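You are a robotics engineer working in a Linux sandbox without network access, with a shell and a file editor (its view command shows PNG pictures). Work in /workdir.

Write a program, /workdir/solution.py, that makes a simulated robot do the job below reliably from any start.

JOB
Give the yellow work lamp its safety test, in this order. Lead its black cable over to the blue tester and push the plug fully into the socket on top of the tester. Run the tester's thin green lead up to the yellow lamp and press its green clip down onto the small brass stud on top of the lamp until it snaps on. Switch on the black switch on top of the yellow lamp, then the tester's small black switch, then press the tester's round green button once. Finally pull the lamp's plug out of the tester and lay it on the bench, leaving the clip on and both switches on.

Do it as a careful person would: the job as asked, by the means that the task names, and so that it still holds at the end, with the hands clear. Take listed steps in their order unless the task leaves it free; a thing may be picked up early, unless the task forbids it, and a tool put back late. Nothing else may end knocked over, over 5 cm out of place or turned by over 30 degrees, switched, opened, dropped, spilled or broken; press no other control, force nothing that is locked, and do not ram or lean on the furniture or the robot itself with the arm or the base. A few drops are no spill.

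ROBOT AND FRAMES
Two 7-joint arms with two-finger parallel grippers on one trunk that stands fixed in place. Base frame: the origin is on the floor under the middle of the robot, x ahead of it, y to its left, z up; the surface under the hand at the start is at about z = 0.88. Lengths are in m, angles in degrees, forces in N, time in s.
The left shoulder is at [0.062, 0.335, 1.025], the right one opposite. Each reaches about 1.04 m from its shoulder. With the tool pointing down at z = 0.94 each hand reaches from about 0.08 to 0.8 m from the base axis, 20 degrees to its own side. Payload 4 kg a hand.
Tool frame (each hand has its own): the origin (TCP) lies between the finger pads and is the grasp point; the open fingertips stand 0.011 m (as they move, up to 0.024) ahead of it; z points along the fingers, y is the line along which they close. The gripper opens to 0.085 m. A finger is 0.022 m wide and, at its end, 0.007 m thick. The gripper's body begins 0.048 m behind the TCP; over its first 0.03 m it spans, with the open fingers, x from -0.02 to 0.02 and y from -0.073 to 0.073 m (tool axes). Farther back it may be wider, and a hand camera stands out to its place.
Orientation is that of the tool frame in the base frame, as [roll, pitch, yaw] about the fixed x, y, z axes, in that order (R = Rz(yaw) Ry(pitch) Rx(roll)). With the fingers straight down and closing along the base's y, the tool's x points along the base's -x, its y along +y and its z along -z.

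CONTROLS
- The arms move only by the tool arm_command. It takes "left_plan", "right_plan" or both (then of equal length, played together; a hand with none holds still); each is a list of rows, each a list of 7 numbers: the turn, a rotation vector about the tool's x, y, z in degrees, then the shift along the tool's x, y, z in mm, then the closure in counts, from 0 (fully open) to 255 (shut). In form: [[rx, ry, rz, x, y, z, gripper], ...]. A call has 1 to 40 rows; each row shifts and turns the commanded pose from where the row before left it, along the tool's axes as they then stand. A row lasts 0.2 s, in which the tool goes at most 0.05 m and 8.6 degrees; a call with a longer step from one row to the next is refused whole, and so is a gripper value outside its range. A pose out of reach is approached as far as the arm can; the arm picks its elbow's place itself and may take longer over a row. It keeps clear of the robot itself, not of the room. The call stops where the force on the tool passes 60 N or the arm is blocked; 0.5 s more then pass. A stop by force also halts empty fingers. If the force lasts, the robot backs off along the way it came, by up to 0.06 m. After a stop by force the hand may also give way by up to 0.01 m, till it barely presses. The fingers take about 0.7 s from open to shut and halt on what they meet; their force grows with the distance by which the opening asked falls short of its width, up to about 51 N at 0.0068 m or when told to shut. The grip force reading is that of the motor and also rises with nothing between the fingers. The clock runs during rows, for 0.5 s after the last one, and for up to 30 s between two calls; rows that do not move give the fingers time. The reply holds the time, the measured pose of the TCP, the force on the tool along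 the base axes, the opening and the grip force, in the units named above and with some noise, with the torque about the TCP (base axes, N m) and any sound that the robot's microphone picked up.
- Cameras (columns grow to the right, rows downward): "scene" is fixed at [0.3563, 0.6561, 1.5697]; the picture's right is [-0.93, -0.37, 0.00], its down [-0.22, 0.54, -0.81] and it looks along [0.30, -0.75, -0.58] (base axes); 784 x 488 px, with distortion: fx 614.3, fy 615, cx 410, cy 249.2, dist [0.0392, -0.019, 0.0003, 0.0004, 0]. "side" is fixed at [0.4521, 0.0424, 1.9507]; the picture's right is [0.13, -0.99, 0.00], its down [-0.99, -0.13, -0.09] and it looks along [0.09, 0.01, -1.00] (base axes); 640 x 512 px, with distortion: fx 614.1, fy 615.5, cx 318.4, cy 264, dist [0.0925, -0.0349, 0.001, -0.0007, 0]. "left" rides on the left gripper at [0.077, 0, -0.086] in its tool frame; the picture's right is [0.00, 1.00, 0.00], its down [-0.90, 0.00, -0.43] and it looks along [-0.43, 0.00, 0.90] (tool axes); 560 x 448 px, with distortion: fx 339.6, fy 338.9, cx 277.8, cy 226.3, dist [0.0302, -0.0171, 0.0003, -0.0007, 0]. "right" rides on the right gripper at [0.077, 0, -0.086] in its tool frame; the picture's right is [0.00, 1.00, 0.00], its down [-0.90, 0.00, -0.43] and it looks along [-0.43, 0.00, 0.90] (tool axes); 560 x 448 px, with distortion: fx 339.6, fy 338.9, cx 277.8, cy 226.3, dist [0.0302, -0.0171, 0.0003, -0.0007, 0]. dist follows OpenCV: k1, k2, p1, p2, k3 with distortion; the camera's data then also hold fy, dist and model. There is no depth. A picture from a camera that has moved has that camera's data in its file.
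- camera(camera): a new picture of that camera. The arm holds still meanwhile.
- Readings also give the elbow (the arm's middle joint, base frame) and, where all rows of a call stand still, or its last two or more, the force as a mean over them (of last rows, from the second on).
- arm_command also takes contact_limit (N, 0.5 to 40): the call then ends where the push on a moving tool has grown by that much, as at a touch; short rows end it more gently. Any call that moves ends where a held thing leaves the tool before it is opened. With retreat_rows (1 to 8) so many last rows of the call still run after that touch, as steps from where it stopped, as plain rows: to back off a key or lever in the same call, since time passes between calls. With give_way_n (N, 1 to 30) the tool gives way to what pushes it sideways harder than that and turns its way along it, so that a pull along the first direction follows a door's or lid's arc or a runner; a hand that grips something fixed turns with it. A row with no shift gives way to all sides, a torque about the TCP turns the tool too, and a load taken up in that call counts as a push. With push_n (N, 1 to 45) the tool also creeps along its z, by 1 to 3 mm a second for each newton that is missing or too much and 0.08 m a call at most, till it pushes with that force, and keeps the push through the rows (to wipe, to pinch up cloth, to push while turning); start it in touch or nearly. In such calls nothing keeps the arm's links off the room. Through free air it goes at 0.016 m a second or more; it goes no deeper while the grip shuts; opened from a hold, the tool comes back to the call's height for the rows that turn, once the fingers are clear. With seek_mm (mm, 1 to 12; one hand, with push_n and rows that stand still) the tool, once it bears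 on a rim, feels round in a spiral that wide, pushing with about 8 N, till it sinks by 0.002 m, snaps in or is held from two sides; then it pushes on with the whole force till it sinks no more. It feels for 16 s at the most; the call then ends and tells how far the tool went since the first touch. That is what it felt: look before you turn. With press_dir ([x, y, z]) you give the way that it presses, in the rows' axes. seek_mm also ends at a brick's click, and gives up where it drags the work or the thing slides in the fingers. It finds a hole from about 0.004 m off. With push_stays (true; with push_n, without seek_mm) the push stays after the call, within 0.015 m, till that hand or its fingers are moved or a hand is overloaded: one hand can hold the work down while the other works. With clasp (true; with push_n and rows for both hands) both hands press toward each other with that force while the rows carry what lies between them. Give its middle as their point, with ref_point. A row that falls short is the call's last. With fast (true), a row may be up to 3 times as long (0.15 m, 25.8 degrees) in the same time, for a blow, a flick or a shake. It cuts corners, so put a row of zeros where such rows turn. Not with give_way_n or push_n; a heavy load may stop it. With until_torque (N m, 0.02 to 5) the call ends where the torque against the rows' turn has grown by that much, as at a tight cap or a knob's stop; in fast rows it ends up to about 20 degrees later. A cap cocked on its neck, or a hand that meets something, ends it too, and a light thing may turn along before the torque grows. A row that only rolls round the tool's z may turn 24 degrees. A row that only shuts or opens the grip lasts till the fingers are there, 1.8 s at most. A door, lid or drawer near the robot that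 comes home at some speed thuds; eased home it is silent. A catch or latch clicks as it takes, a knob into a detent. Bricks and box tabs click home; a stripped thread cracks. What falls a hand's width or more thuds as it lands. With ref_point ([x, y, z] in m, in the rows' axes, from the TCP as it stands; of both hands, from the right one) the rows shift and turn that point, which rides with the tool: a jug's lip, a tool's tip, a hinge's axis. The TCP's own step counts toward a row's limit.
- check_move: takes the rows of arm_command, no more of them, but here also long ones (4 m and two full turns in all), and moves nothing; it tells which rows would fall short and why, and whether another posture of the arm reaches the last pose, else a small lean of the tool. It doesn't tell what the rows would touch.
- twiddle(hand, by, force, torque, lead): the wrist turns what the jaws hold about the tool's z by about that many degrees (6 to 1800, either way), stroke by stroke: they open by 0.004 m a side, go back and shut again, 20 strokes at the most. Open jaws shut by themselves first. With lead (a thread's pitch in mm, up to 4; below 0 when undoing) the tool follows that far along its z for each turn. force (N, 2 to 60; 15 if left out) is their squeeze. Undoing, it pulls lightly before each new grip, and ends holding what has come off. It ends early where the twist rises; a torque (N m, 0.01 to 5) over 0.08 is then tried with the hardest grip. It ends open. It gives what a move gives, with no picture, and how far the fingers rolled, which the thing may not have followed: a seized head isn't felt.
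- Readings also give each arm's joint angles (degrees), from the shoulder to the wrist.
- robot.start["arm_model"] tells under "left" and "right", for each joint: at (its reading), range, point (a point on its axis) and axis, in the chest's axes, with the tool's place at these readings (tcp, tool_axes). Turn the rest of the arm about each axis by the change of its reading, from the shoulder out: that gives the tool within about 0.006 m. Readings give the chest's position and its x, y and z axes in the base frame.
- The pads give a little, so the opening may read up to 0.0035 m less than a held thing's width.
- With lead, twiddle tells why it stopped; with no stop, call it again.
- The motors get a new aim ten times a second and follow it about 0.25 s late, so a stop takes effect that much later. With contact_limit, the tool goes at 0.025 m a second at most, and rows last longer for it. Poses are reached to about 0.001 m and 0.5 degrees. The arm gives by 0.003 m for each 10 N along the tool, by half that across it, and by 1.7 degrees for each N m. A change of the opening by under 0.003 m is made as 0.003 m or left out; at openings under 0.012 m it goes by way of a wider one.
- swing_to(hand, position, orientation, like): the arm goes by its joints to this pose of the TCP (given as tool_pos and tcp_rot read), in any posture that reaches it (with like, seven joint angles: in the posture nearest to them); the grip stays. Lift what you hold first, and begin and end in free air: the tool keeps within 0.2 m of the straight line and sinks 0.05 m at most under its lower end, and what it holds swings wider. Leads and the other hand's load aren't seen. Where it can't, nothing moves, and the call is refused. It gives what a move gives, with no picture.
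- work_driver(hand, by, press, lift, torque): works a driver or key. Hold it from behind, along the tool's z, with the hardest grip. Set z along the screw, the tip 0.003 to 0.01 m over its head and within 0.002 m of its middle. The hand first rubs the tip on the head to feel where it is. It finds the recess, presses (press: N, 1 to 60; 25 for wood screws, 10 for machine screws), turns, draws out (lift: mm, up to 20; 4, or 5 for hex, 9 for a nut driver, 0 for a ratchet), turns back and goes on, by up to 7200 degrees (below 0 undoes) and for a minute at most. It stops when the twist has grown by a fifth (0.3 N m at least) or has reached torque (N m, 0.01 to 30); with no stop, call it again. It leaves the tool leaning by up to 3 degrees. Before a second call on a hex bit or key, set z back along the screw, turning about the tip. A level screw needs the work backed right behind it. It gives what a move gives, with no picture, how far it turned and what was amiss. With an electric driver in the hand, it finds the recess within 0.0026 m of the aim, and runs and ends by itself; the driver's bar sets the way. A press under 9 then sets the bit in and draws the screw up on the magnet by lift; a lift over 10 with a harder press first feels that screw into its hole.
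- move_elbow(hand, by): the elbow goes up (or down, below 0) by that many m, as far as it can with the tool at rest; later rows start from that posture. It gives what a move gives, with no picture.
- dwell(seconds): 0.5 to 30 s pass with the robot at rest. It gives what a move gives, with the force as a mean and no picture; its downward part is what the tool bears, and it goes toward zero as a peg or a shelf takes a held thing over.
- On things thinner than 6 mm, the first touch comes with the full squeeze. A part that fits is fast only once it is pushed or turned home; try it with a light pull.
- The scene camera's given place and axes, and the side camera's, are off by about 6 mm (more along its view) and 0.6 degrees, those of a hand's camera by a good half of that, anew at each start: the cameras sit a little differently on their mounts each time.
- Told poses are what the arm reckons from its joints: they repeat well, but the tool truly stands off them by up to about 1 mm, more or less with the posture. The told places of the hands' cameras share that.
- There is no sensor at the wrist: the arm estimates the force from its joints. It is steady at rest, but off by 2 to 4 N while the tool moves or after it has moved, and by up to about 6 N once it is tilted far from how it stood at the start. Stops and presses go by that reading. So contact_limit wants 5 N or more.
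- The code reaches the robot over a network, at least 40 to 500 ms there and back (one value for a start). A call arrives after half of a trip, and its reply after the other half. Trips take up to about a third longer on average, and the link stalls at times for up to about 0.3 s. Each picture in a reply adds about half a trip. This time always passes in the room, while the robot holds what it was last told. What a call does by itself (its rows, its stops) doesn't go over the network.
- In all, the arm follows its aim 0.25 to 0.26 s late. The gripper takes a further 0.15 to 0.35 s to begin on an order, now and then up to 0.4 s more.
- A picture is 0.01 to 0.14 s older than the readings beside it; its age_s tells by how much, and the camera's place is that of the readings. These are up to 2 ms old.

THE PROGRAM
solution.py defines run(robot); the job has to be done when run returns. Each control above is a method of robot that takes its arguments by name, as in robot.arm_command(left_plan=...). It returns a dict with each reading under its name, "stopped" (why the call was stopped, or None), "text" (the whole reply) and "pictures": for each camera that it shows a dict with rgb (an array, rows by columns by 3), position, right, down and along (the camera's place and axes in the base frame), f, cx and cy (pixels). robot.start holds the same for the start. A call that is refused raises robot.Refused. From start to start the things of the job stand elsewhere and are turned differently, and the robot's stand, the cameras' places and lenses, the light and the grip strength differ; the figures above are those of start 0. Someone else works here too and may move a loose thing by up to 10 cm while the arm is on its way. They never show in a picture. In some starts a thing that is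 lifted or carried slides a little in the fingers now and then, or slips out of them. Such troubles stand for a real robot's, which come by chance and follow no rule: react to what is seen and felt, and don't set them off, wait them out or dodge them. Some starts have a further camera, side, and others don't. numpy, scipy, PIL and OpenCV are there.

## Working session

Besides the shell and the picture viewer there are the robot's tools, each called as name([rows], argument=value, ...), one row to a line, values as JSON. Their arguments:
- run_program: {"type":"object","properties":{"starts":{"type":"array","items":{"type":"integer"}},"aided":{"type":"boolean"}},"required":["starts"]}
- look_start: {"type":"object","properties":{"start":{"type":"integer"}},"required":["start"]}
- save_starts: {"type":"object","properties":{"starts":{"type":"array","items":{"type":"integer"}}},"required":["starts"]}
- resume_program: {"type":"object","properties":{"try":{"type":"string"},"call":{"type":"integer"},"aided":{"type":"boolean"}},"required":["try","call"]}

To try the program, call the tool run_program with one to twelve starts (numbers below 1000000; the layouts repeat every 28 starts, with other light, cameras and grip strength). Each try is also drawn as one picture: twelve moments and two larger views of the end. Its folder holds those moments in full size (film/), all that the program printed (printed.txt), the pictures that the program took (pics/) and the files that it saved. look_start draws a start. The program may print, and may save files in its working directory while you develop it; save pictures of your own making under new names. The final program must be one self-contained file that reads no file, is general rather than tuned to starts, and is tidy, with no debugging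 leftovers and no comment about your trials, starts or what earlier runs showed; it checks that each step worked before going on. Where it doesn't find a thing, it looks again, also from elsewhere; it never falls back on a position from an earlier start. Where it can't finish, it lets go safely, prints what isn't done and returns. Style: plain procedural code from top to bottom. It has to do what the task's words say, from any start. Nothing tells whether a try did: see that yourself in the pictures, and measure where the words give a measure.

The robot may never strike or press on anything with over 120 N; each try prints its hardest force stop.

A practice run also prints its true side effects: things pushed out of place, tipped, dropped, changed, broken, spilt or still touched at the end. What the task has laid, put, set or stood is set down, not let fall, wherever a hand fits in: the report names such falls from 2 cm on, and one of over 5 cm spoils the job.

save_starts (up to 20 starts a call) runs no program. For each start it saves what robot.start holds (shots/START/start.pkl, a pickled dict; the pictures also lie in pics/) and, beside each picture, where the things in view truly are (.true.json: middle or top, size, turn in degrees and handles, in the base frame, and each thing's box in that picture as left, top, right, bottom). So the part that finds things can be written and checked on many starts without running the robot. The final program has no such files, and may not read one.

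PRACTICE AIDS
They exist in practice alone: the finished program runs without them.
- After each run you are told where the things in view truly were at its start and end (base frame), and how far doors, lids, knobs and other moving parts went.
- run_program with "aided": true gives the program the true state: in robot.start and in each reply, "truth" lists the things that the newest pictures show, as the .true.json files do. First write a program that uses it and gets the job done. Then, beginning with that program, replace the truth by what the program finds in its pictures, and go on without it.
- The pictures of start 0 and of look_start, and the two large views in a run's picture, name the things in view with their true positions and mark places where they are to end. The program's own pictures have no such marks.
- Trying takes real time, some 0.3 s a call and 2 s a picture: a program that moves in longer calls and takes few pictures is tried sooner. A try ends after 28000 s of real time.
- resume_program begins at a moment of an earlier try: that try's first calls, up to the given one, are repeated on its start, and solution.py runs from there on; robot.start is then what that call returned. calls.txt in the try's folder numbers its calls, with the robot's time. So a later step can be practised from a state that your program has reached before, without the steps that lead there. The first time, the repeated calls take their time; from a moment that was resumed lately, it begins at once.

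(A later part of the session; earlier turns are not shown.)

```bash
        if "lamp" in known and find_tester():
            return True
    return False


def run(robot):
    start = robot.start
    known.clear()
    known.update({"robot": robot, "reading": start, "model": start["arm_model"], "chest": np.array(start["chest position"]),
                  "fixed cameras": [camera for camera in start["pictures"] if camera not in HANDS],
                  "random": np.random.default_rng(0), "closure": dict.fromkeys(HANDS, 0), "mount error": {}, "gain": {}})
    known["aim"] = {hand: measured(hand) for hand in HANDS}
    steps = [("find the tester and the lamp", get_ready),
             ("plug the lamp into the tester", plug_in),
             ("snap the clip onto the stud", clip_on),
             ("switch the lamp on", lambda: switch_on("lamp")),
             ("switch the tester on", lambda: switch_on("tester")),
             ("press the test button", press_button),
             ("unplug the lamp and lay the plug on the bench", unplug)]
    while steps and steps[0][1]():
        print("Done:", steps.pop(0)[0])
    for hand in HANDS:
        park(hand)
    for words, _ in steps:
        print("Not done:", words)
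E
cat > dev/trace.py <<'E'


# ---- development tracing
import pickle, time as _time
LOG = {"views": [], "depth": 0}
def _short(x):
    if isinstance(x, np.ndarray) and x.shape == (4, 4):
        return f"[{np.round(x[:3, 3] * 1000, 1).tolist()} {np.round(Rotation.from_matrix(x[:3, :3]).as_euler('xyz', degrees=True), 1).tolist()}]"
    if isinstance(x, np.ndarray): return str(np.round(x, 3).tolist()) if x.size < 7 else f"arr{x.shape}"
    if isinstance(x, dict): return f"v{x.get('id')}" if 'rgb' in x else 'dict'
    if isinstance(x, (list, tuple)): return "(" + ",".join(_short(y) for y in x[:3]) + (f"..{len(x)})" if len(x) > 3 else ")")
    if isinstance(x, float): return f"{x:.3f}"
    return 'fn' if callable(x) else str(x)
def _say(*a): print(f"{known['reading']['time_s']:6.1f}", "  " * LOG["depth"], *a)
def _wrap(name, enter=True):
    f = globals()[name]
    def g(*a, **k):
        if enter: _say(name, *[_short(x) for x in a]); LOG["depth"] += 1
        t = _time.process_time()
        try: r = f(*a, **k)
        finally:
            if enter: LOG["depth"] -= 1
        if not (name == 'fit' and LOG.get('quiet')):
            _say(name, *([] if enter else [_short(x) for x in a if not (isinstance(x, tuple) and len(x) in (3, 6))][:3]), "->", _short(r), *([f"cpu {_time.process_time() - t:.1f}"] if _time.process_time() - t > 0.5 else []))
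        return r
    globals()[name] = g
_pose_in = pose_in
def pose_in(*a):
    LOG['quiet'] = True
    try: return _pose_in(*a)
    finally: LOG['quiet'] = False
for _n in "survey find_tester find_lamp find_loose check_lamp take_hold lay_down insert_plug push_plug_home snap_clip turn_lever lead_round_lamp switch_on press_button unplug".split(): _wrap(_n)
for _n in "fit pose_in likely_places plan_carry best_goal switch_is_on plug_is_home clip_is_on stud_contrast travel".split(): _wrap(_n, False)
class _Spy:
    def __init__(self, robot): self.r = robot; self.Refused = robot.Refused; self.start = robot.start; self.n = 0
    def __getattr__(self, name):
        def call(**k):
            self.n += 1
            r = getattr(self.r, name)(**k)
            if name == 'camera':
                LOG['truth'] = r.get('truth', []); return r
            hs = [h for h in HANDS if h + '_plan' in k or k.get('hand') == h]; h = hs[0]
            extra = [l[:140] for l in r['text'].split('\n') if l and not l.startswith(('left_', 'right_', 'left joints', 'right joints', 'chest', 'time_s', 'stops so'))]
            print(f"{r['time_s']:6.1f}", "  " * LOG["depth"], f"#{self.n}", name[:5], ''.join(x[0].upper() for x in hs), len(k.get(h + '_plan', [])), {a: b for a, b in k.items() if a in ('push_n', 'seek_mm', 'contact_limit')} or '',
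                  np.round(np.array(r[h + '_tool_pos']) * 1000, 1).tolist(), r[h + '_tcp_rot'], 'q', np.round(r[h + '_joint angles']).astype(int).tolist(), 'F', r[h + '_wrist_force'], 'w', r[h + '_width'], extra or '')
            return r
        return call
_take_picture = take_picture
def take_picture(camera):
    v = _take_picture(camera); v['id'] = known['robot'].n; v['truth'] = LOG.get('truth'); LOG['views'].append(v)
    ts = [f"{t['name'].split()[-1]} {t['centre']} y{t.get('yaw')} t{t.get('tilt')}" for t in v['truth'] or [] if t['name'] in ('yellow task lamp plug', 'green earth clip', 'yellow task lamp')]
    _say(f"#{v['id']} pic", camera, *(ts if LOG['depth'] != 1 or 'tester' in known else []))
    return v
_run = run
def run(robot):
    try: _run(_Spy(robot))
    finally:
        keep = lambda v: {k: x for k, x in v.items() if k not in ('black', 'yellow', 'green', 'blue', 'red', 'rgb')}
        pickle.dump({'views': [keep(v) for v in LOG['views']], 'known': {k: x for k, x in known.items() if k not in ('robot', 'survey', 'reading')}}, open('views.pkl', 'wb'))
E
cat > dev/build.sh <<'E'
#!/bin/bash
cd /workdir
cat dev/parts/*.py "$@" > solution.py
python3 -m py_compile solution.py && wc -l solution.py
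E
dev/build.sh dev/trace.py; python3 -m pyflakes solution.py 2>&1 | head
```

```text
1461 solution.py
python3.13: No module named pyflakes
```

```bash
cd /workdir; ls; wc -l dev/parts/*; cat dev/parts/00_head.py dev/parts/10_geometry.py dev/parts/20_arm.py dev/parts/30_room.py
```

```text
__pycache__
dev
pics
runs
shots
solution.py
start0
   64 dev/parts/00_head.py
   97 dev/parts/10_geometry.py
   89 dev/parts/20_arm.py
  102 dev/parts/30_room.py
  167 dev/parts/40_motion.py
   84 dev/parts/50_camera.py
  169 dev/parts/55_vision.py
  195 dev/parts/60_find.py
  137 dev/parts/70_carry.py
  264 dev/parts/80_steps.py
   34 dev/parts/99_run.py
 1402 total
"""Safety test of the yellow work lamp, for a robot with two arms.

All lengths are in metres, angles in degrees and forces in newtons. Poses are 4 x 4 matrices in the base frame.
"""
import itertools
import math

import cv2
import numpy as np
from scipy.optimize import least_squares
from scipy.spatial.distance import cdist
from scipy.spatial.transform import Rotation

HANDS = ("left", "right")
UP = np.array([0.0, 0.0, 1.0])
BENCH_Z = 0.88
OPEN = 0.085
WRIST_TO_TCP = 0.3095
CAMERA_PLACE = np.array([0.077, 0.0, -0.086])
CAMERA_SIGHT = np.array([-0.34, 0.0, 0.94])

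# The tester's frame lies on the bench under its socket; the tester is bolted to the bench.
FIXTURES = {
    "tester": ((-0.082, -0.062, 0.0), (0.082, 0.202, 0.061)),
    "plate": ((-0.1, -0.08, 0.0), (0.1, 0.222, 0.008)),
    "socket": ((-0.043, -0.043, 0.0), (0.043, 0.043, 0.097)),
    "tester switch": ((-0.05, 0.15, 0.0), (-0.01, 0.17, 0.082)),
    "button": ((-0.043, 0.092, 0.0), (-0.017, 0.118, 0.07)),
    "wall": ((0.335, -2.0, 0.0), (0.6, 1.0, 1.0)),
    "shelf": ((0.095, -2.0, 0.515), (0.6, 0.72, 0.8)),
    "free outlet": ((0.295, 0.247, 0.112), (0.4, 0.343, 0.208)),
    "tester's outlet": ((0.265, -0.025, 0.09), (0.4, 0.075, 0.208)),
    "lamp's outlet": ((0.265, 0.515, 0.09), (0.4, 0.615, 0.208)),
    "heat gun": ((-0.125, -0.48, 0.0), (0.2, -0.345, 0.37)),
    "heat gun's lead": ((0.15, -0.42, 0.0), (0.4, -0.165, 0.26)),
}

# A lamp's frame lies on the bench under its middle; x points to the stud, y to its back.
LAMP_PARTS = {
    "head": ((-0.061, -0.026, 0.0), (0.061, 0.026, 0.17)),
    "yoke": ((-0.08, -0.016, 0.0), (0.08, 0.016, 0.135)),
    "foot": ((-0.07, -0.052, 0.0), (0.07, 0.052, 0.014)),
    "switch": ((-0.008, -0.016, 0.17), (0.008, 0.016, 0.193)),
}

# The plug's frame lies in the middle of its body; the pins point along -z and the cable leaves along -y.
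PLUG_HALF = np.array([0.0177, 0.0197, 0.0134])
PIN_TIPS = np.array([[-0.0095, 0, -0.031], [0.0095, 0, -0.031]])

# Places in the frames of the tester and of the lamp.
SOCKET = np.array([0.0, 0.0, 0.097])
PLUG_HOME = np.array([0.0, 0.0, 0.112])
BUTTON = np.array([-0.03, 0.105, 0.068])
TESTER_PIVOT = np.array([-0.03, 0.16, 0.061])
LEAD_START = np.array([-0.05, 0.21, 0.03])
LAMP_PIVOT = np.array([0.0, 0.0, 0.171])
STUD = np.array([0.04, 0.0, 0.172])
CLIP_HOME = np.array([0.04, 0.0, 0.191])

# Poses of the left hand for a look over the whole bench (position, heading, tilt); the right hand mirrors them.
SURVEY = (((0.45, 0.23, 1.19), 80, 15), ((0.45, 0.2, 1.21), 0, 10),
          ((0.5, 0.19, 1.25), -30, 35), ((0.45, 0.25, 1.27), -10, 52))

known = {}


# ---------------------------------------------------------------- geometry

def unit(vector):
    vector = np.asarray(vector, float)
    return vector / np.maximum(np.linalg.norm(vector, axis=-1, keepdims=True), 1e-12)


def wrapped(degrees):
    return (degrees + 180.0) % 360.0 - 180.0


def bearing(vector):
    """Compass angle of a vector's horizontal part, in degrees."""
    return np.degrees(np.arctan2(vector[..., 1], vector[..., 0]))


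def level(degrees):
    """The horizontal unit vector with this bearing."""
    return np.array([math.cos(math.radians(degrees)), math.sin(math.radians(degrees)), 0.0])


def angle_between(first, second):
    return np.degrees(np.arccos(np.clip(np.sum(unit(first) * unit(second), axis=-1), -1, 1)))


def turn(axis, degrees):
    return Rotation.from_rotvec(unit(axis) * math.radians(degrees)).as_matrix()


def frame(rotation=np.eye(3), position=(0, 0, 0)):
    pose = np.eye(4)
    pose[:3, :3] = rotation
    pose[:3, 3] = position
    return pose


def small_move(six):
    """The pose made of a shift (m) and a rotation vector (rad)."""
    return frame(Rotation.from_rotvec(six[3:]).as_matrix(), six[:3])


def shifted(pose, by):
    return frame(position=by) @ pose


def backed(pose, distance):
    """A tool pose drawn back along its fingers."""
    return pose @ frame(position=(0, 0, -distance))


def placed(pose, points):
    return np.asarray(points, float) @ pose[:3, :3].T + pose[:3, 3]


def inverse(pose):
    return frame(pose[:3, :3].T, -pose[:3, :3].T @ pose[:3, 3])


def turn_between(first, second):
    trace = np.sum(first[..., :3, :3] * second[..., :3, :3], axis=(-2, -1))
    return np.degrees(np.arccos(np.clip((trace - 1) / 2, -1, 1)))


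def distance_between(first, second):
    return np.linalg.norm(first[..., :3, 3] - second[..., :3, 3], axis=-1)


def tool_pose(position, heading, tilt, roll=0.0):
    """Fingers leaning by tilt toward heading; with no roll the camera is on the upper side."""
    down = np.diag([1.0, -1.0, -1.0])
    return frame(turn(UP, heading) @ turn([0, 1, 0], -tilt) @ down @ turn(UP, roll), position)


def between(first, second, shares):
    """Poses on the straight way from first to second; both may be stacks of poses."""
    first, second = np.broadcast_arrays(first, second)
    spin = Rotation.from_matrix(np.swapaxes(first[..., :3, :3], -1, -2) @ second[..., :3, :3]).as_rotvec()
    poses = []
    for share in shares:
        pose = first + share * (second - first)
        pose[..., :3, :3] = first[..., :3, :3] @ Rotation.from_rotvec(spin * share).as_matrix()
        poses.append(pose)
    return poses


def box(pose, low, high):
    """An obstacle: a box between two corners given in the axes of pose."""
    low, high = np.array(low, float), np.array(high, float)
    return inverse(pose @ frame(position=(low + high) / 2)), (high - low) / 2


def box_distance(obstacle, points):
    to_box, half = obstacle
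    beyond = np.abs(placed(to_box, points)) - half
    return np.linalg.norm(np.maximum(beyond, 0), axis=-1) + np.minimum(beyond.max(axis=-1), 0)


# ---------------------------------------------------------------- model of the arms

def arm_chain(hand, angles):
    """Tool poses, joint points and joint axes for a stack of joint angles."""
    model = known["model"][hand]
    count = len(angles)
    rotation, origin = np.tile(np.eye(3), (count, 1, 1)), np.tile(known["chest"], (count, 1))
    points, axes = np.empty((count, 7, 3)), np.empty((count, 7, 3))
    for joint in range(7):
        point, axis = np.array(model["point"][joint]), unit(model["axis"][joint])
        points[:, joint], axes[:, joint] = rotation @ point + origin, rotation @ axis
        angle = np.radians(angles[:, joint] - model["at"][joint])[:, None, None]
        skew = np.cross(np.eye(3), axis)
        rotation = rotation @ (np.eye(3) + np.sin(angle) * skew + (1 - np.cos(angle)) * (skew @ skew))
        origin = points[:, joint] - rotation @ point
    tool = np.tile(np.eye(4), (count, 1, 1))
    tool[:, :3, :3] = rotation @ unit(model["tool_axes"]).T
    tool[:, :3, 3] = rotation @ model["tcp"] + origin
    return tool, points, axes


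def jacobian(tool, points, axes):
    return np.concatenate([np.cross(axes, tool[:, None, :3, 3] - points), axes], axis=2).transpose(0, 2, 1)


def pose_error(tool, goal):
    spin = goal[:, :3, :3] @ tool[:, :3, :3].transpose(0, 2, 1)
    return np.hstack([goal[:, :3, 3] - tool[:, :3, 3], Rotation.from_matrix(spin).as_rotvec()])


def step_joints(hand, angles, goal, rounds):
    """Joint angles nearer to the goal poses by the least joint motion, as the arm chooses them."""
    for _ in range(rounds):
        tool, points, axes = arm_chain(hand, angles)
        slope = jacobian(tool, points, axes)
        pull = np.linalg.solve(slope @ slope.transpose(0, 2, 1) + 1e-4 * np.eye(6), pose_error(tool, goal)[..., None])
        change = np.degrees(slope.transpose(0, 2, 1) @ pull)[..., 0]
        angles = angles + change / np.maximum(1, np.abs(change).max(axis=1, keepdims=True) / 25)
    return angles


def elbow_up(hand, goal):
    """Joint angles for a stack of tool poses, with the elbow above the line from shoulder to wrist."""
    _, points, _ = arm_chain(hand, np.zeros((1, 7)))
    upper, fore = np.linalg.norm(points[0, 3] - points[0, 1]), np.linalg.norm(points[0, 5] - points[0, 3])
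    line = goal[:, :3, 3] - WRIST_TO_TCP * goal[:, :3, 2] - points[0, 1]
    span = np.clip(np.linalg.norm(line, axis=1), 0.2, upper + fore - 0.004)
    angles = np.zeros((len(goal), 7))
    angles[:, 0] = -bearing(line) if hand == "left" else bearing(line)
    angles[:, 1] = angle_between(line, UP) - np.degrees(np.arccos((upper**2 + span**2 - fore**2) / (2 * upper * span)))
    angles[:, 3] = 180 - np.degrees(np.arccos((upper**2 + fore**2 - span**2) / (2 * upper * fore)))
    angles[:, 5] = 45.0
    for _ in range(12):
        tool, points, axes = arm_chain(hand, angles)
        wrist = axes[:, 4:].transpose(0, 2, 1)
        normal = wrist.transpose(0, 2, 1) @ wrist + 0.02 * np.eye(3)
        change = np.degrees(np.linalg.solve(normal, wrist.transpose(0, 2, 1) @ pose_error(tool, goal)[:, 3:, None]))
        angles[:, 4:] += np.clip(change[..., 0], -35, 35)
    return step_joints(hand, angles, goal, 5)


def tip_reach(width):
    """How far the fingertips stand ahead of the TCP at this opening."""
    return 0.024 - 0.013 * (width / OPEN) ** 2.3


def hand_balls(width):
    """Balls (x, y, z, radius) in the tool frame that cover the hand at this opening."""
    tip, half = tip_reach(width), width / 2
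    finger = [(x, half + 0.004, tip - back, 0.004) for x in (-0.007, 0.007) for back in (0.004, 0.016, 0.03)]
    finger += [(0, half + 0.013, tip - 0.036, 0.014), (0, 0.5 * half + 0.028, tip - 0.058, 0.02),
               (0, 0.25 * half + 0.042, -0.07, 0.021), (0.06, 0.027, -0.172, 0.034), (-0.048, 0.01, -0.1, 0.021)]
    body = [(0, 0, -0.075, 0.032), (0, 0, -0.11, 0.042), (0.083, 0, -0.098, 0.025), (-0.048, 0, -0.125, 0.027)]
    body += [(0, 0, z, 0.048) for z in (-0.15, -0.19, -0.23, -0.27)]
    return np.array(finger + [(x, -y, z, radius) for x, y, z, radius in finger] + body)


def arm_balls(tool, points, width, load=None):
    """Centres and radii of balls that cover hand, load and arm, for stacks of postures."""
    balls = hand_balls(width) if load is None else np.vstack([hand_balls(width), load])
    centres = [balls[:, :3] @ tool[:, :3, :3].transpose(0, 2, 1) + tool[:, None, :3, 3]]
    radii = [balls[:, 3]]
    for first, last, sizes in ((1, 3, (0.055, 0.05, 0.05, 0.05, 0.055, 0.07)), (3, 5, (0.06, 0.047, 0.045, 0.05, 0.06))):
        share = np.linspace(0, 1, len(sizes) + 1)[1:, None]
        centres.append(points[:, None, first] * (1 - share) + points[:, None, last] * share)
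        radii.append(sizes)
    return np.concatenate(centres, axis=1), np.concatenate(radii)


# ---------------------------------------------------------------- what the arms must keep off

def obstacles(leave_out=()):
    """Boxes round the furniture and round the things found so far, with some room to spare."""
    boxes = {"bench": box(frame(), (0.24, -2, 0.7), (1.2, 0.7, BENCH_Z)),
             "trunk": box(frame(), (-0.2, -0.42, 0.7), (0.17, 0.42, 0.9))}
    if "tester" in known:
        for name, (low, high) in FIXTURES.items():
            boxes[name] = box(known["tester"], low, high)
    for name in ("lamp", "other lamp"):
        if name in known:
            spare = 0.0 if name == "lamp" else 0.012
            for part, (low, high) in LAMP_PARTS.items():
                boxes[f"{name} {part}"] = box(known[name], np.array(low) - spare, np.array(high) + spare)
    if "clip" in known:
        boxes["clip"] = box(known["clip"], (-0.014, -0.014, -0.017), (0.014, 0.014, 0.019))
    if "plug" in known:
        boxes["plug"] = box(known["plug"], -PLUG_HALF - 0.002, PLUG_HALF + 0.002)
    return [obstacle for name, obstacle in boxes.items() if name not in leave_out]


def clearance(hand, angles, width, load=None, leave_out=()):
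    """Least room between the arm and anything else for a stack of postures; negative past a joint's limit."""
    tool, points, _ = arm_chain(hand, angles)
    centres, radii = arm_balls(tool, points, width, load)
    room = np.full(len(angles), 0.2)
    for obstacle in obstacles(leave_out):
        room = np.minimum(room, (box_distance(obstacle, centres) - radii).min(axis=1))
    if "other arm" not in leave_out:
        other = other_hand(hand)
        other_tool, other_points, _ = arm_chain(other, joints(other)[None])
        other_centres, other_radii = arm_balls(other_tool, other_points, OPEN)
        big = other_radii > 0.012
        gaps = cdist(centres.reshape(-1, 3), other_centres[0, big]) - other_radii[big]
        room = np.minimum(room, (gaps.min(axis=1).reshape(len(angles), -1) - radii).min(axis=1) - 0.025)
    limits = np.array(known["model"][hand]["range"]) + [3, -3]
    limits[3, 0] = 16.0
    outside = ((angles < limits[:, 0]) | (angles > limits[:, 1])).any(axis=1)
    return np.where(outside, -1.0, room)


def awkwardness(hand, poses, width, load=None, leave_out=()):
    """A cost for each of these tool poses with the elbow up; infinite where it is blocked or out of reach."""
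    cost = np.full(len(poses), np.inf)
    wrist = poses[:, :3, 3] - WRIST_TO_TCP * poses[:, :3, 2]
    near = np.flatnonzero((np.linalg.norm(wrist - shoulder(hand), axis=1) < 0.725) & (poses[:, 2, 2] < 0.05))
    if len(near):
        angles = elbow_up(hand, poses[near])
        room = clearance(hand, angles, width, load, leave_out)
        fine = np.abs(pose_error(arm_chain(hand, angles)[0], poses[near])).max(axis=1) < 0.001
        fine &= (np.abs(angles[:, 5]) > 12) & (room > 0.001)
        strains = [1 - room / 0.025, 1.5 - angles[:, 3] / 35, 1.5 - np.abs(angles[:, 5]) / 25,
                   np.abs(angles[:, 4]) / 60 - 0.7, np.abs(angles[:, 6]) / 60 - 1.7]
        cost[near[fine]] = (np.maximum(strains, 0) ** 2).sum(axis=0)[fine]
    return cost


def trace(hand, routes, width, load=None, leave_out=()):
    """Plays routes (lists of poses from the present one on) on the model; gives a cost each, infinite if blocked."""
    routes = np.asarray(routes)
    angles = np.tile(joints(hand), (len(routes), 1))
    first = arm_chain(hand, angles[:1])[0][0]
    least = min(0.001, clearance(hand, angles[:1], width, load, leave_out)[0] - 0.001)
    cost, alive, behind = np.zeros(len(routes)), np.arange(len(routes)), np.tile(first, (len(routes), 1, 1))
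    for leg in range(routes.shape[1]):
        error = pose_error(behind, routes[:, leg])
        length = np.linalg.norm(error[:, :3], axis=1) + 0.15 * np.linalg.norm(error[:, 3:], axis=1)
        steps = int(length[alive].max() / 0.02) + 1
        for goal in between(behind, routes[:, leg], np.arange(1, steps + 1) / steps):
            moved = step_joints(hand, angles[alive], goal[alive], 3)
            room = clearance(hand, moved, width, load, leave_out)
            fine = np.abs(pose_error(arm_chain(hand, moved)[0], goal[alive])).max(axis=1) < 0.002
            swing = np.abs(moved - angles[alive]).max(axis=1)
            cramped = np.clip(1 - room / 0.04, 0, 1) ** 2 + np.clip(1 - moved[:, 3] / 30, 0, 1)
            cost[alive] += length[alive] / steps * (1 + 6 * cramped) + 0.001 * swing
            angles[alive] = moved
            alive = alive[fine & (room > least) & (swing < 25)]
            if not len(alive):
                return np.full(len(routes), np.inf)
        behind = routes[:, leg]
    return np.where(np.isin(np.arange(len(routes)), alive), cost, np.inf)


def detours(hand, goal, count, spread):
    """Routes to goal over two poses on the way, scattered round the straight way and round the joints' way."""
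    start, random = aim(hand), known["random"]
    shares = np.array([[1 / 3], [2 / 3]])
    by_joints = arm_chain(hand, joints(hand) * (1 - shares) + elbow_up(hand, goal[None]) * shares)[0]
    ways = [np.array(between(start, goal, shares[:, 0])), by_joints]
    routes = [[*way, goal] for way in ways]
    for index in range(count):
        size = spread * random.uniform(0.15, 1)
        common = random.normal(0, 0.08, 3) + [-0.03, 0, 0.08]
        vias = []
        for via, end in zip(ways[index % 2], (start, goal)):
            near_end = via[:3, 3] + random.uniform(0, 1) * (end[:3, 3] - via[:3, 3])
            spin = Rotation.from_rotvec(size * random.normal(0, 0.25, 3)).as_matrix()
            vias.append(frame(spin @ via[:3, :3], near_end + size * (common + random.normal(0, 0.04, 3))))
        routes.append([*vias, goal])
    return np.array(routes)
```

```bash
cd /workdir; cat dev/parts/40_motion.py dev/parts/50_camera.py dev/parts/55_vision.py
```

```text
# ---------------------------------------------------------------- moving the arms

def other_hand(hand):
    return HANDS[hand == "left"]


def shoulder(hand):
    return np.array(known["model"][hand]["point"][1]) + known["chest"]


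def joints(hand):
    return np.array(known["reading"][f"{hand}_joint angles"], float)


def measured(hand):
    reading = known["reading"]
    rotation = Rotation.from_euler("xyz", reading[f"{hand}_tcp_rot"], degrees=True).as_matrix()
    return frame(rotation, reading[f"{hand}_tool_pos"])


def aim(hand):
    """The pose that the hand was last told to take."""
    return known["aim"][hand]


def force(hand):
    return np.array(known["reading"][f"{hand}_wrist_force"], float)


def opening(hand):
    return known["reading"][f"{hand}_width"]


def heard(sound):
    return any(line.startswith("heard") and sound in line for line in known["reading"]["text"].splitlines())


def plan_of(hand, rows):
    return {f"{hand}_plan": [[float(value) for value in row] + [known["closure"][hand]] for row in rows]}


def send(hand, rows, **options):
    """Plays rows on one hand; tells whether they ran to their end."""
    for first in range(0, len(rows), 40):
        known["reading"] = known["robot"].arm_command(**plan_of(hand, rows[first:first + 40]), **options)
        if known["reading"]["stopped"] or "push_n" in options:
            known["aim"][hand] = measured(hand)
            return not known["reading"]["stopped"]
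    return True


def rows_along(start, poses, pace):
    rows = []
    for goal in poses:
        shift = goal[:3, 3] - start[:3, 3]
        spin = Rotation.from_matrix(start[:3, :3].T @ goal[:3, :3]).as_rotvec(degrees=True)
        count = int(max(np.linalg.norm(shift) / pace, np.linalg.norm(spin) / min(8.0, 300 * pace))) + 1
        for pose in between(start, goal, np.arange(count) / count):
            rows.append(np.r_[spin / count, 1000 * pose[:3, :3].T @ shift / count])
        start = goal
    return rows


def move(hand, *poses, pace=0.035, **options):
    """Straight moves through these poses, at pace metres a row; tells whether nothing stopped them."""
    rows = rows_along(aim(hand), poses, pace)
    known["aim"][hand] = poses[-1]
    return send(hand, rows + [np.zeros(6)], **options)


def move_both(goals):
    """Straight moves of both hands at once, well above the bench."""
    rows = {hand: rows_along(aim(hand), [goals[hand]], 0.04) for hand in HANDS}
    count = max(map(len, rows.values())) + 1
    plans = [plan_of(hand, rows[hand] + [np.zeros(6)] * (count - len(rows[hand]))) for hand in HANDS]
    known["reading"] = known["robot"].arm_command(**plans[0], **plans[1])
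    known["aim"] = {hand: measured(hand) if known["reading"]["stopped"] else goals[hand] for hand in HANDS}


def forget_strain(hand):
    """In free air: makes the aim agree with the arm again, if a touch has left them apart."""
    if distance_between(aim(hand), measured(hand)) > 0.003 or turn_between(aim(hand), measured(hand)) > 1.5:
        known["aim"][hand] = measured(hand)


def settle_at(hand, goal, pace=0.015):
    """Moves to a pose in free air and takes out what the arm misses it by."""
    move(hand, goal, pace=pace)
    for _ in range(3):
        if distance_between(goal, measured(hand)) < 0.0007 and turn_between(goal, measured(hand)) < 0.7:
            break
        move(hand, aim(hand) @ inverse(measured(hand)) @ goal)


def want_fingers(hand, width):
    """Sets the opening that the next rows ask for."""
    known["closure"][hand] = int(np.clip(round(255 * (1 - width / OPEN)), 0, 255))


def set_fingers(hand, width):
    want_fingers(hand, width)
    send(hand, [np.zeros(6)])


def press(hand, push, rows=7, **options):
    """Pushes straight down with this force."""
    down = -aim(hand)[2, :3]
    send(hand, [np.zeros(6)] * rows, push_n=push, press_dir=down.tolist(), **options)


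def raise_elbow(hand):
    ideal = arm_chain(hand, elbow_up(hand, aim(hand)[None]))[1][0, 3]
    elbow = np.array(known["reading"][f"{hand}_elbow"])
    if np.linalg.norm(ideal - elbow) > 0.06 and ideal[2] - elbow[2] > 0.005:
        try:
            known["reading"] = known["robot"].move_elbow(hand=hand, by=float(ideal[2] - elbow[2]))
        except known["robot"].Refused:
            return


def travel(hand, goal, load=None, leave_out=(), pace=0.04, extra_cost=None):
    """Takes the hand to a pose by a way that is clear of everything known; tells whether it got there."""
    forget_strain(hand)
    width = max(opening(hand), OPEN * (1 - known["closure"][hand] / 255))
    for count, spread in ((40, 0.7), (200, 1.3), (400, 1.8)):
        routes = detours(hand, goal, count, spread)
        cost = trace(hand, routes, width, load, leave_out)
        if extra_cost:
            cost = cost + [extra_cost(route) for route in routes]
        if np.isfinite(cost.min()):
            arrived = move(hand, *routes[np.argmin(cost)], pace=pace)
            arrived = arrived and distance_between(goal, measured(hand)) < 0.008
            if arrived:
                raise_elbow(hand)
            return arrived
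    return False


def mirrored(hand, position, heading, tilt):
    """A pose of the left hand, or its mirror image for the right one."""
    side = 1 if hand == "left" else -1
    return tool_pose(np.array(position) * [1, side, 1], side * heading, tilt)


def rest_pose(hand):
    return mirrored(hand, (0.42, 0.36, 1.27), 0, 35)


def swing_to_rest(hand):
    """Swings a hand that is well above the bench to its rest, in the posture with the elbow up."""
    goal = rest_pose(hand)
    known["reading"] = known["robot"].swing_to(
        hand=hand, position=goal[:3, 3].tolist(), like=elbow_up(hand, goal[None])[0].tolist(),
        orientation=Rotation.from_matrix(goal[:3, :3]).as_euler("xyz", degrees=True).tolist())
    known["aim"][hand] = measured(hand)


def park(hand):
    """Takes an empty hand back to its rest."""
    goal = rest_pose(hand)
    if (distance_between(aim(hand), goal) > 0.01 or turn_between(aim(hand), goal) > 3) and not travel(hand, goal):
        return False
    if np.abs(joints(hand) - elbow_up(hand, goal[None])[0]).max() > 20:
        swing_to_rest(hand)
    return True


# ---------------------------------------------------------------- cameras

def take_picture(camera):
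    """A new view: the picture, the camera's corrected pose and, for a hand camera, the hand's state."""
    view = dict(known["robot"].camera(camera=camera)["pictures"][camera], camera=camera)
    view["told"] = frame(unit([view["right"], view["down"], view["along"]]).T, view["position"])
    view["pose"] = view["told"] @ known["mount error"].get(camera, np.eye(4))
    view["screens"] = [screen for hand in HANDS for screen in finger_boxes(measured(hand), opening(hand))]
    if camera in HANDS:
        view["tool"] = measured(camera)
    if camera not in known["gain"]:
        balance(view)
    return view


def project(view, points):
    local = (np.asarray(points, float) - view["pose"][:3, 3]) @ view["pose"][:3, :3]
    depth = np.maximum(local[..., 2], 1e-3)
    x, y = np.clip(local[..., 0] / depth, -1.5, 1.5), np.clip(local[..., 1] / depth, -1.5, 1.5)
    k1, k2, p1, p2, k3 = view.get("dist", np.zeros(5))
    square = x * x + y * y
    scale = 1 + square * (k1 + square * (k2 + square * k3))
    return np.stack([view["f"] * (x * scale + 2 * p1 * x * y + p2 * (square + 2 * x * x)) + view["cx"],
                     view.get("fy", view["f"]) * (y * scale + p1 * (square + 2 * y * y) + 2 * p2 * x * y) + view["cy"]], -1)


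def camera_rays(view, pixels):
    """Directions of these pixels in the camera's own axes."""
    lens = np.array([[view["f"], 0, view["cx"]], [0, view.get("fy", view["f"]), view["cy"]], [0, 0, 1]])
    flat = cv2.undistortPoints(np.asarray(pixels, float).reshape(-1, 1, 2), lens, np.array(view.get("dist", np.zeros(5))))
    return unit(np.c_[flat[:, 0], np.ones(len(flat))])


def on_plane(pose, rays, height):
    """Where rays from a camera pose meet a level plane."""
    rays = rays @ pose[:3, :3].T
    return pose[:3, 3] + rays * ((height - pose[2, 3]) / rays[:, 2])[:, None]


def pixels_at(view, pixels, height):
    return on_plane(view["pose"], camera_rays(view, pixels), height)


def sample(image, pixels):
    """Image values at a grid or list of pixel positions; zero outside the picture."""
    grid = np.asarray(pixels, np.float32).reshape(len(pixels), -1, 2)
    return cv2.remap(np.asarray(image, np.float32), grid[..., 0], grid[..., 1], cv2.INTER_LINEAR)


def viewing_pose(target, distance, heading, tilt, roll=0.0):
    """The tool pose from which the hand camera has target in clear view, just beyond the fingertips."""
    pose = tool_pose(target, heading, tilt, roll)
    return shifted(pose, -pose[:3, :3] @ (CAMERA_PLACE + distance * CAMERA_SIGHT))


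def calibrate(hand, views):
    """Finds how the hand camera sits on its mount, from the grain of the bench as seen from several poses."""
    finder = cv2.SIFT_create(1500, contrastThreshold=0.008)
    features = []
    for view in views:
        spots, looks = finder.detectAndCompute(cv2.cvtColor(view["rgb"], cv2.COLOR_RGB2GRAY), None)
        features.append((camera_rays(view, [spot.pt for spot in spots]), looks))
    pairs = []
    for first, second in itertools.combinations(range(len(views)), 2):
        matches = cv2.BFMatcher(crossCheck=True).match(features[first][1], features[second][1])
        rays = features[first][0][[m.queryIdx for m in matches]], features[second][0][[m.trainIdx for m in matches]]
        gap = on_plane(views[first]["told"], rays[0], BENCH_Z) - on_plane(views[second]["told"], rays[1], BENCH_Z)
        close = np.linalg.norm(gap, axis=1) < 0.02
        pairs.append((views[first]["told"], rays[0][close], views[second]["told"], rays[1][close]))

    def misfit(guess):
        error, height = small_move(guess[:6]), BENCH_Z + guess[6]
        gaps = [(on_plane(one @ error, rays, height) - on_plane(two @ error, others, height))[:, :2].ravel()
                for one, rays, two, others in pairs]
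        return np.concatenate(gaps + [guess * [0.1, 0.1, 0.1, 0.05, 0.05, 0.05, 0.2]])

    guess = np.zeros(7)
    for scale in (0.004, 0.0015, 0.0005):
        guess = least_squares(misfit, guess, loss="cauchy", f_scale=scale, x_scale=0.001).x
    known["mount error"][hand] = small_move(guess[:6])
    for view in views:
        view["pose"] = view["told"] @ known["mount error"][hand]


# ---------------------------------------------------------------- finding shapes in pictures

def tone(view, colour):
    """How much each pixel has this colour, with 0.5 as the borderline; the bench serves as the white balance."""
    if colour not in view:
        red, green, blue = np.moveaxis(view["rgb"] * known["gain"][view["camera"]], -1, 0)
        most, least = np.maximum.reduce([red, green, blue]), np.minimum.reduce([red, green, blue])
        excess = {"black": lambda: (128 - 2 * most + least) / 110,
                  "yellow": lambda: ((np.minimum(red, green) - blue) / (green + 20) - 0.41) / 0.35,
                  "green": lambda: ((green - np.maximum(red, blue)) / (green + 20) - 0.13) / 0.42,
                  "blue": lambda: ((blue - red) / (blue + 20) - 0.25) / 0.45,
                  "red": lambda: ((red - np.maximum(green, blue)) / (red + 20) - 0.42) / 0.2}
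        view[colour] = np.clip(0.5 + excess[colour](), -1.0, 1.1).astype(np.float32)
    return view[colour]


def in_picture(view, pixels, border=2):
    height, width = view["rgb"].shape[:2]
    return ((pixels > border) & (pixels < np.array([width, height]) - 1 - border)).all(axis=-1)


def grid(xs, ys, height):
    return np.stack(np.broadcast_arrays(xs[:, None], ys[None], height), axis=-1)


def balance(view):
    """Sets a camera's colour gains from a view that is mostly bench."""
    pixels = project(view, grid(np.arange(0.4, 0.86, 0.01), np.arange(-0.4, 0.45, 0.01), BENCH_Z))
    colours = sample(view["rgb"], pixels)[in_picture(view, pixels)]
    wood = colours[(colours[:, 0] > np.maximum(colours[:, 1], 90)) & (colours[:, 1] > 0.9 * colours[:, 2])]
    gain = np.array([205, 170, 145]) / np.median(wood, axis=0) if len(wood) > 50 else np.full(3, 1.15)
    known["gain"][view["camera"]] = gain.astype(np.float32)


def finger_boxes(tool, width):
    tip, half = tip_reach(width), width / 2
    return [box(tool @ frame(turn(UP, side)), low, high) for side in (0, 180) for low, high in (
        ((-0.0125, half - 0.0012, tip - 0.04), (0.0125, half + 0.009, tip + 0.0015)),
        ((-0.02, half - 0.001, -0.06), (0.02, half + 0.035, tip - 0.034)))]


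def hidden(origin, points, boxes):
    """Which points cannot be seen from origin for these boxes."""
    covered = np.zeros(np.shape(points)[:-1], bool)
    for to_box, half in boxes:
        start = placed(to_box, origin)
        step = placed(to_box, points) - start + 1e-12
        low, high = (-half - start) / step, (half - start) / step
        enter, leave = np.minimum(low, high).max(axis=-1), np.maximum(low, high).min(axis=-1)
        covered |= (enter < leave) & (enter < 1) & (leave > 0)
    return covered


def likely_places(views, colour, heights, size, count=1):
    """Level poses where a patch of this colour and size (length, width) stands out in most views, the best first."""
    cell = min(0.005, size[1] / 6)
    xs, ys = np.arange(0.27, 1.02, cell), np.arange(-0.55, 0.66, cell)
    rim = np.arange(-size[0] / 2 - 0.025, size[0] / 2 + 0.025, cell)
    rim = grid(rim - rim.mean(), rim - rim.mean(), 0.0)
    found = []
    for height in heights:
        points, shown, seen = grid(xs, ys, height), 0.0, 0.0
        for view in views:
            pixels = project(view, points)
            visible = in_picture(view, pixels)
            if "tool" in view:
                visible &= (pixels[..., 1] < view["cy"] + 55) | (np.abs(pixels[..., 0] - view["cx"]) < 100)
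            shown = shown + visible * np.clip(2 * sample(tone(view, colour), pixels) - 0.5, 0, 1)
            seen = seen + visible
        share = (shown / np.maximum(seen, min(3, len(views)))).astype(np.float32) ** 2
        for yaw in range(0, 180, 10) if size[0] > size[1] else [0]:
            beyond = (np.abs(rim @ turn(UP, yaw))[..., :2] - np.array(size) / 2).max(axis=-1)
            inner, outer = beyond < -0.002, (beyond > 0.008) & (beyond < 0.022)
            score = cv2.filter2D(share, -1, inner / inner.sum() - outer / outer.sum())
            for _ in range(count):
                best = np.unravel_index(np.argmax(score), score.shape)
                found.append((score[best], frame(turn(UP, yaw), points[best])))
                score[np.linalg.norm(points - points[best], axis=-1) < 0.04] = 0
    places = []
    for score, pose in sorted(found, key=lambda entry: -entry[0]):
        if score > 0.12 and all(np.linalg.norm(pose[:2, 3] - other[:2, 3]) > 0.03 for other in places):
            places.append(pose)
    return places[:count]


def rounded_box(half, radius, middle=(0, 0, 0)):
    round_off = unit([step for step in itertools.product(range(4), repeat=3) if sum(step) == 3])
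    return np.vstack([(np.array(half) - radius + radius * round_off) * signs
                      for signs in itertools.product((-1, 1), repeat=3)]) + middle


def rod(axis, *rings):
    """Corners of a turned body: each ring is its middle and its radius."""
    across = unit(np.cross(axis, [0.6, 0.48, 0.64]))
    spokes = np.array([turn(axis, degrees) @ across for degrees in range(0, 360, 15)])
    return np.vstack([middle + radius * spokes for middle, radius in rings])


def outline(view, parts, pose, spacing):
    """Points on the visible silhouette of a thing made of convex parts (in its own frame), and their normals."""
    hulls = []
    for part in parts:
        flat = project(view, placed(pose, part))
        order = cv2.convexHull(flat.astype(np.float32), returnPoints=False)[:, 0]
        order = np.r_[order, order[0]]
        hulls.append((part[order], flat[order], unit(np.diff(flat[order], axis=0))[:, ::-1] * [1, -1]))
    points, normals = [], []
    for hull in hulls:
        corners, flat, outward = hull
        run_up = np.r_[0, np.cumsum(np.linalg.norm(np.diff(flat, axis=0), axis=1))]
        at = np.arange(0, run_up[-1] - 1e-6, max(spacing, run_up[-1] / 250))
        spots = np.stack([np.interp(at, run_up, column) for column in corners.T], axis=-1)
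        pixels = project(view, placed(pose, spots))
        free = in_picture(view, pixels, 5)
        for other in hulls:
            if other is not hull:
                free &= ((pixels[:, None] - other[1][:-1]) * other[2]).sum(axis=-1).max(axis=1) > 1.5
        points.append(spots[free])
        normals.append(outward[np.searchsorted(run_up, at, "right") - 1][free])
    points, normals = np.vstack(points), np.vstack(normals)
    visible = ~hidden(view["pose"][:3, 3], placed(pose, points), view["screens"])
    return points[visible], normals[visible]


def edges_near(view, colour, pixels, normals, reach):
    """How far out along each normal the colour ends (px), and whether it ends within reach at all."""
    steps = np.arange(-reach - 2, reach + 2.1, 0.5)
    profile = sample(tone(view, colour), pixels[:, None] + steps[:, None] * normals[:, None])
    fall = profile[:, :-6] - profile[:, 6:]
    proper = (profile[:, :-6] > 0.25) & (profile[:, 6:] < 0.5) & (fall > 0.25)
    merit = (proper * fall / (1 + (steps[3:-3] / reach) ** 2))[:, 1:-1]
    rows, best = np.arange(len(pixels)), np.argmax(merit, axis=1) + 1
    before, peak, after = fall[rows, best - 1], fall[rows, best], fall[rows, best + 1]
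    fine = np.clip(0.5 * (after - before) / np.maximum(2 * peak - before - after, 1e-3), -1.5, 1.5)
    return steps[best + 3] + 0.5 * fine, merit.max(axis=1) > 0


def fit(views, shape, pose, leeway, reaches=(12, 8, 5, 3, 2)):
    """Moves a shape till its silhouette lies on the edges of its colour; gives the pose and the share that does.

    leeway is how far the pose may be off, as a shift (m) and a turn (degrees) in the shape's own axes.
    """
    colour, parts, floor = shape
    scale, first, guess, share = np.array(leeway) * np.r_[np.ones(3), np.radians(np.ones(3))], pose, np.zeros(6), 0.0
    for reach in reaches:
        slopes, gaps, total = [], [], 0
        nudged = np.array([first @ small_move(scale * (guess + step)) for step in 1e-3 * np.eye(6)])
        for view in views:
            points, normals = outline(view, parts, pose, 2.0)
            points, normals = points[points[:, 2] > floor], normals[points[:, 2] > floor]
            if len(points):
                pixels = project(view, placed(pose, points))
                gap, found = edges_near(view, colour, pixels, normals, reach)
                moved = project(view, points @ nudged[:, :3, :3].transpose(0, 2, 1) + nudged[:, None, :3, 3])
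                slopes.append((1e3 * (moved - pixels) * normals).sum(axis=-1).T[found])
                gaps.append(gap[found])
                total += len(points)
        if sum(map(len, gaps)) < 15:
            return pose, 0.0
        slopes, gaps, change = np.vstack(slopes), np.concatenate(gaps), np.zeros(6)
        for _ in range(4):
            weighted = slopes.T * 0.3 / (1 + ((gaps - slopes @ change) / (0.35 * reach)) ** 2)
            change = np.linalg.solve(weighted @ slopes + np.eye(6), weighted @ gaps - guess)
        guess = guess + change
        pose = first @ small_move(scale * guess)
        share = np.exp(-0.5 * ((gaps - slopes @ change) / 1.1) ** 2).sum() / max(total, 40)
    return pose, share
```

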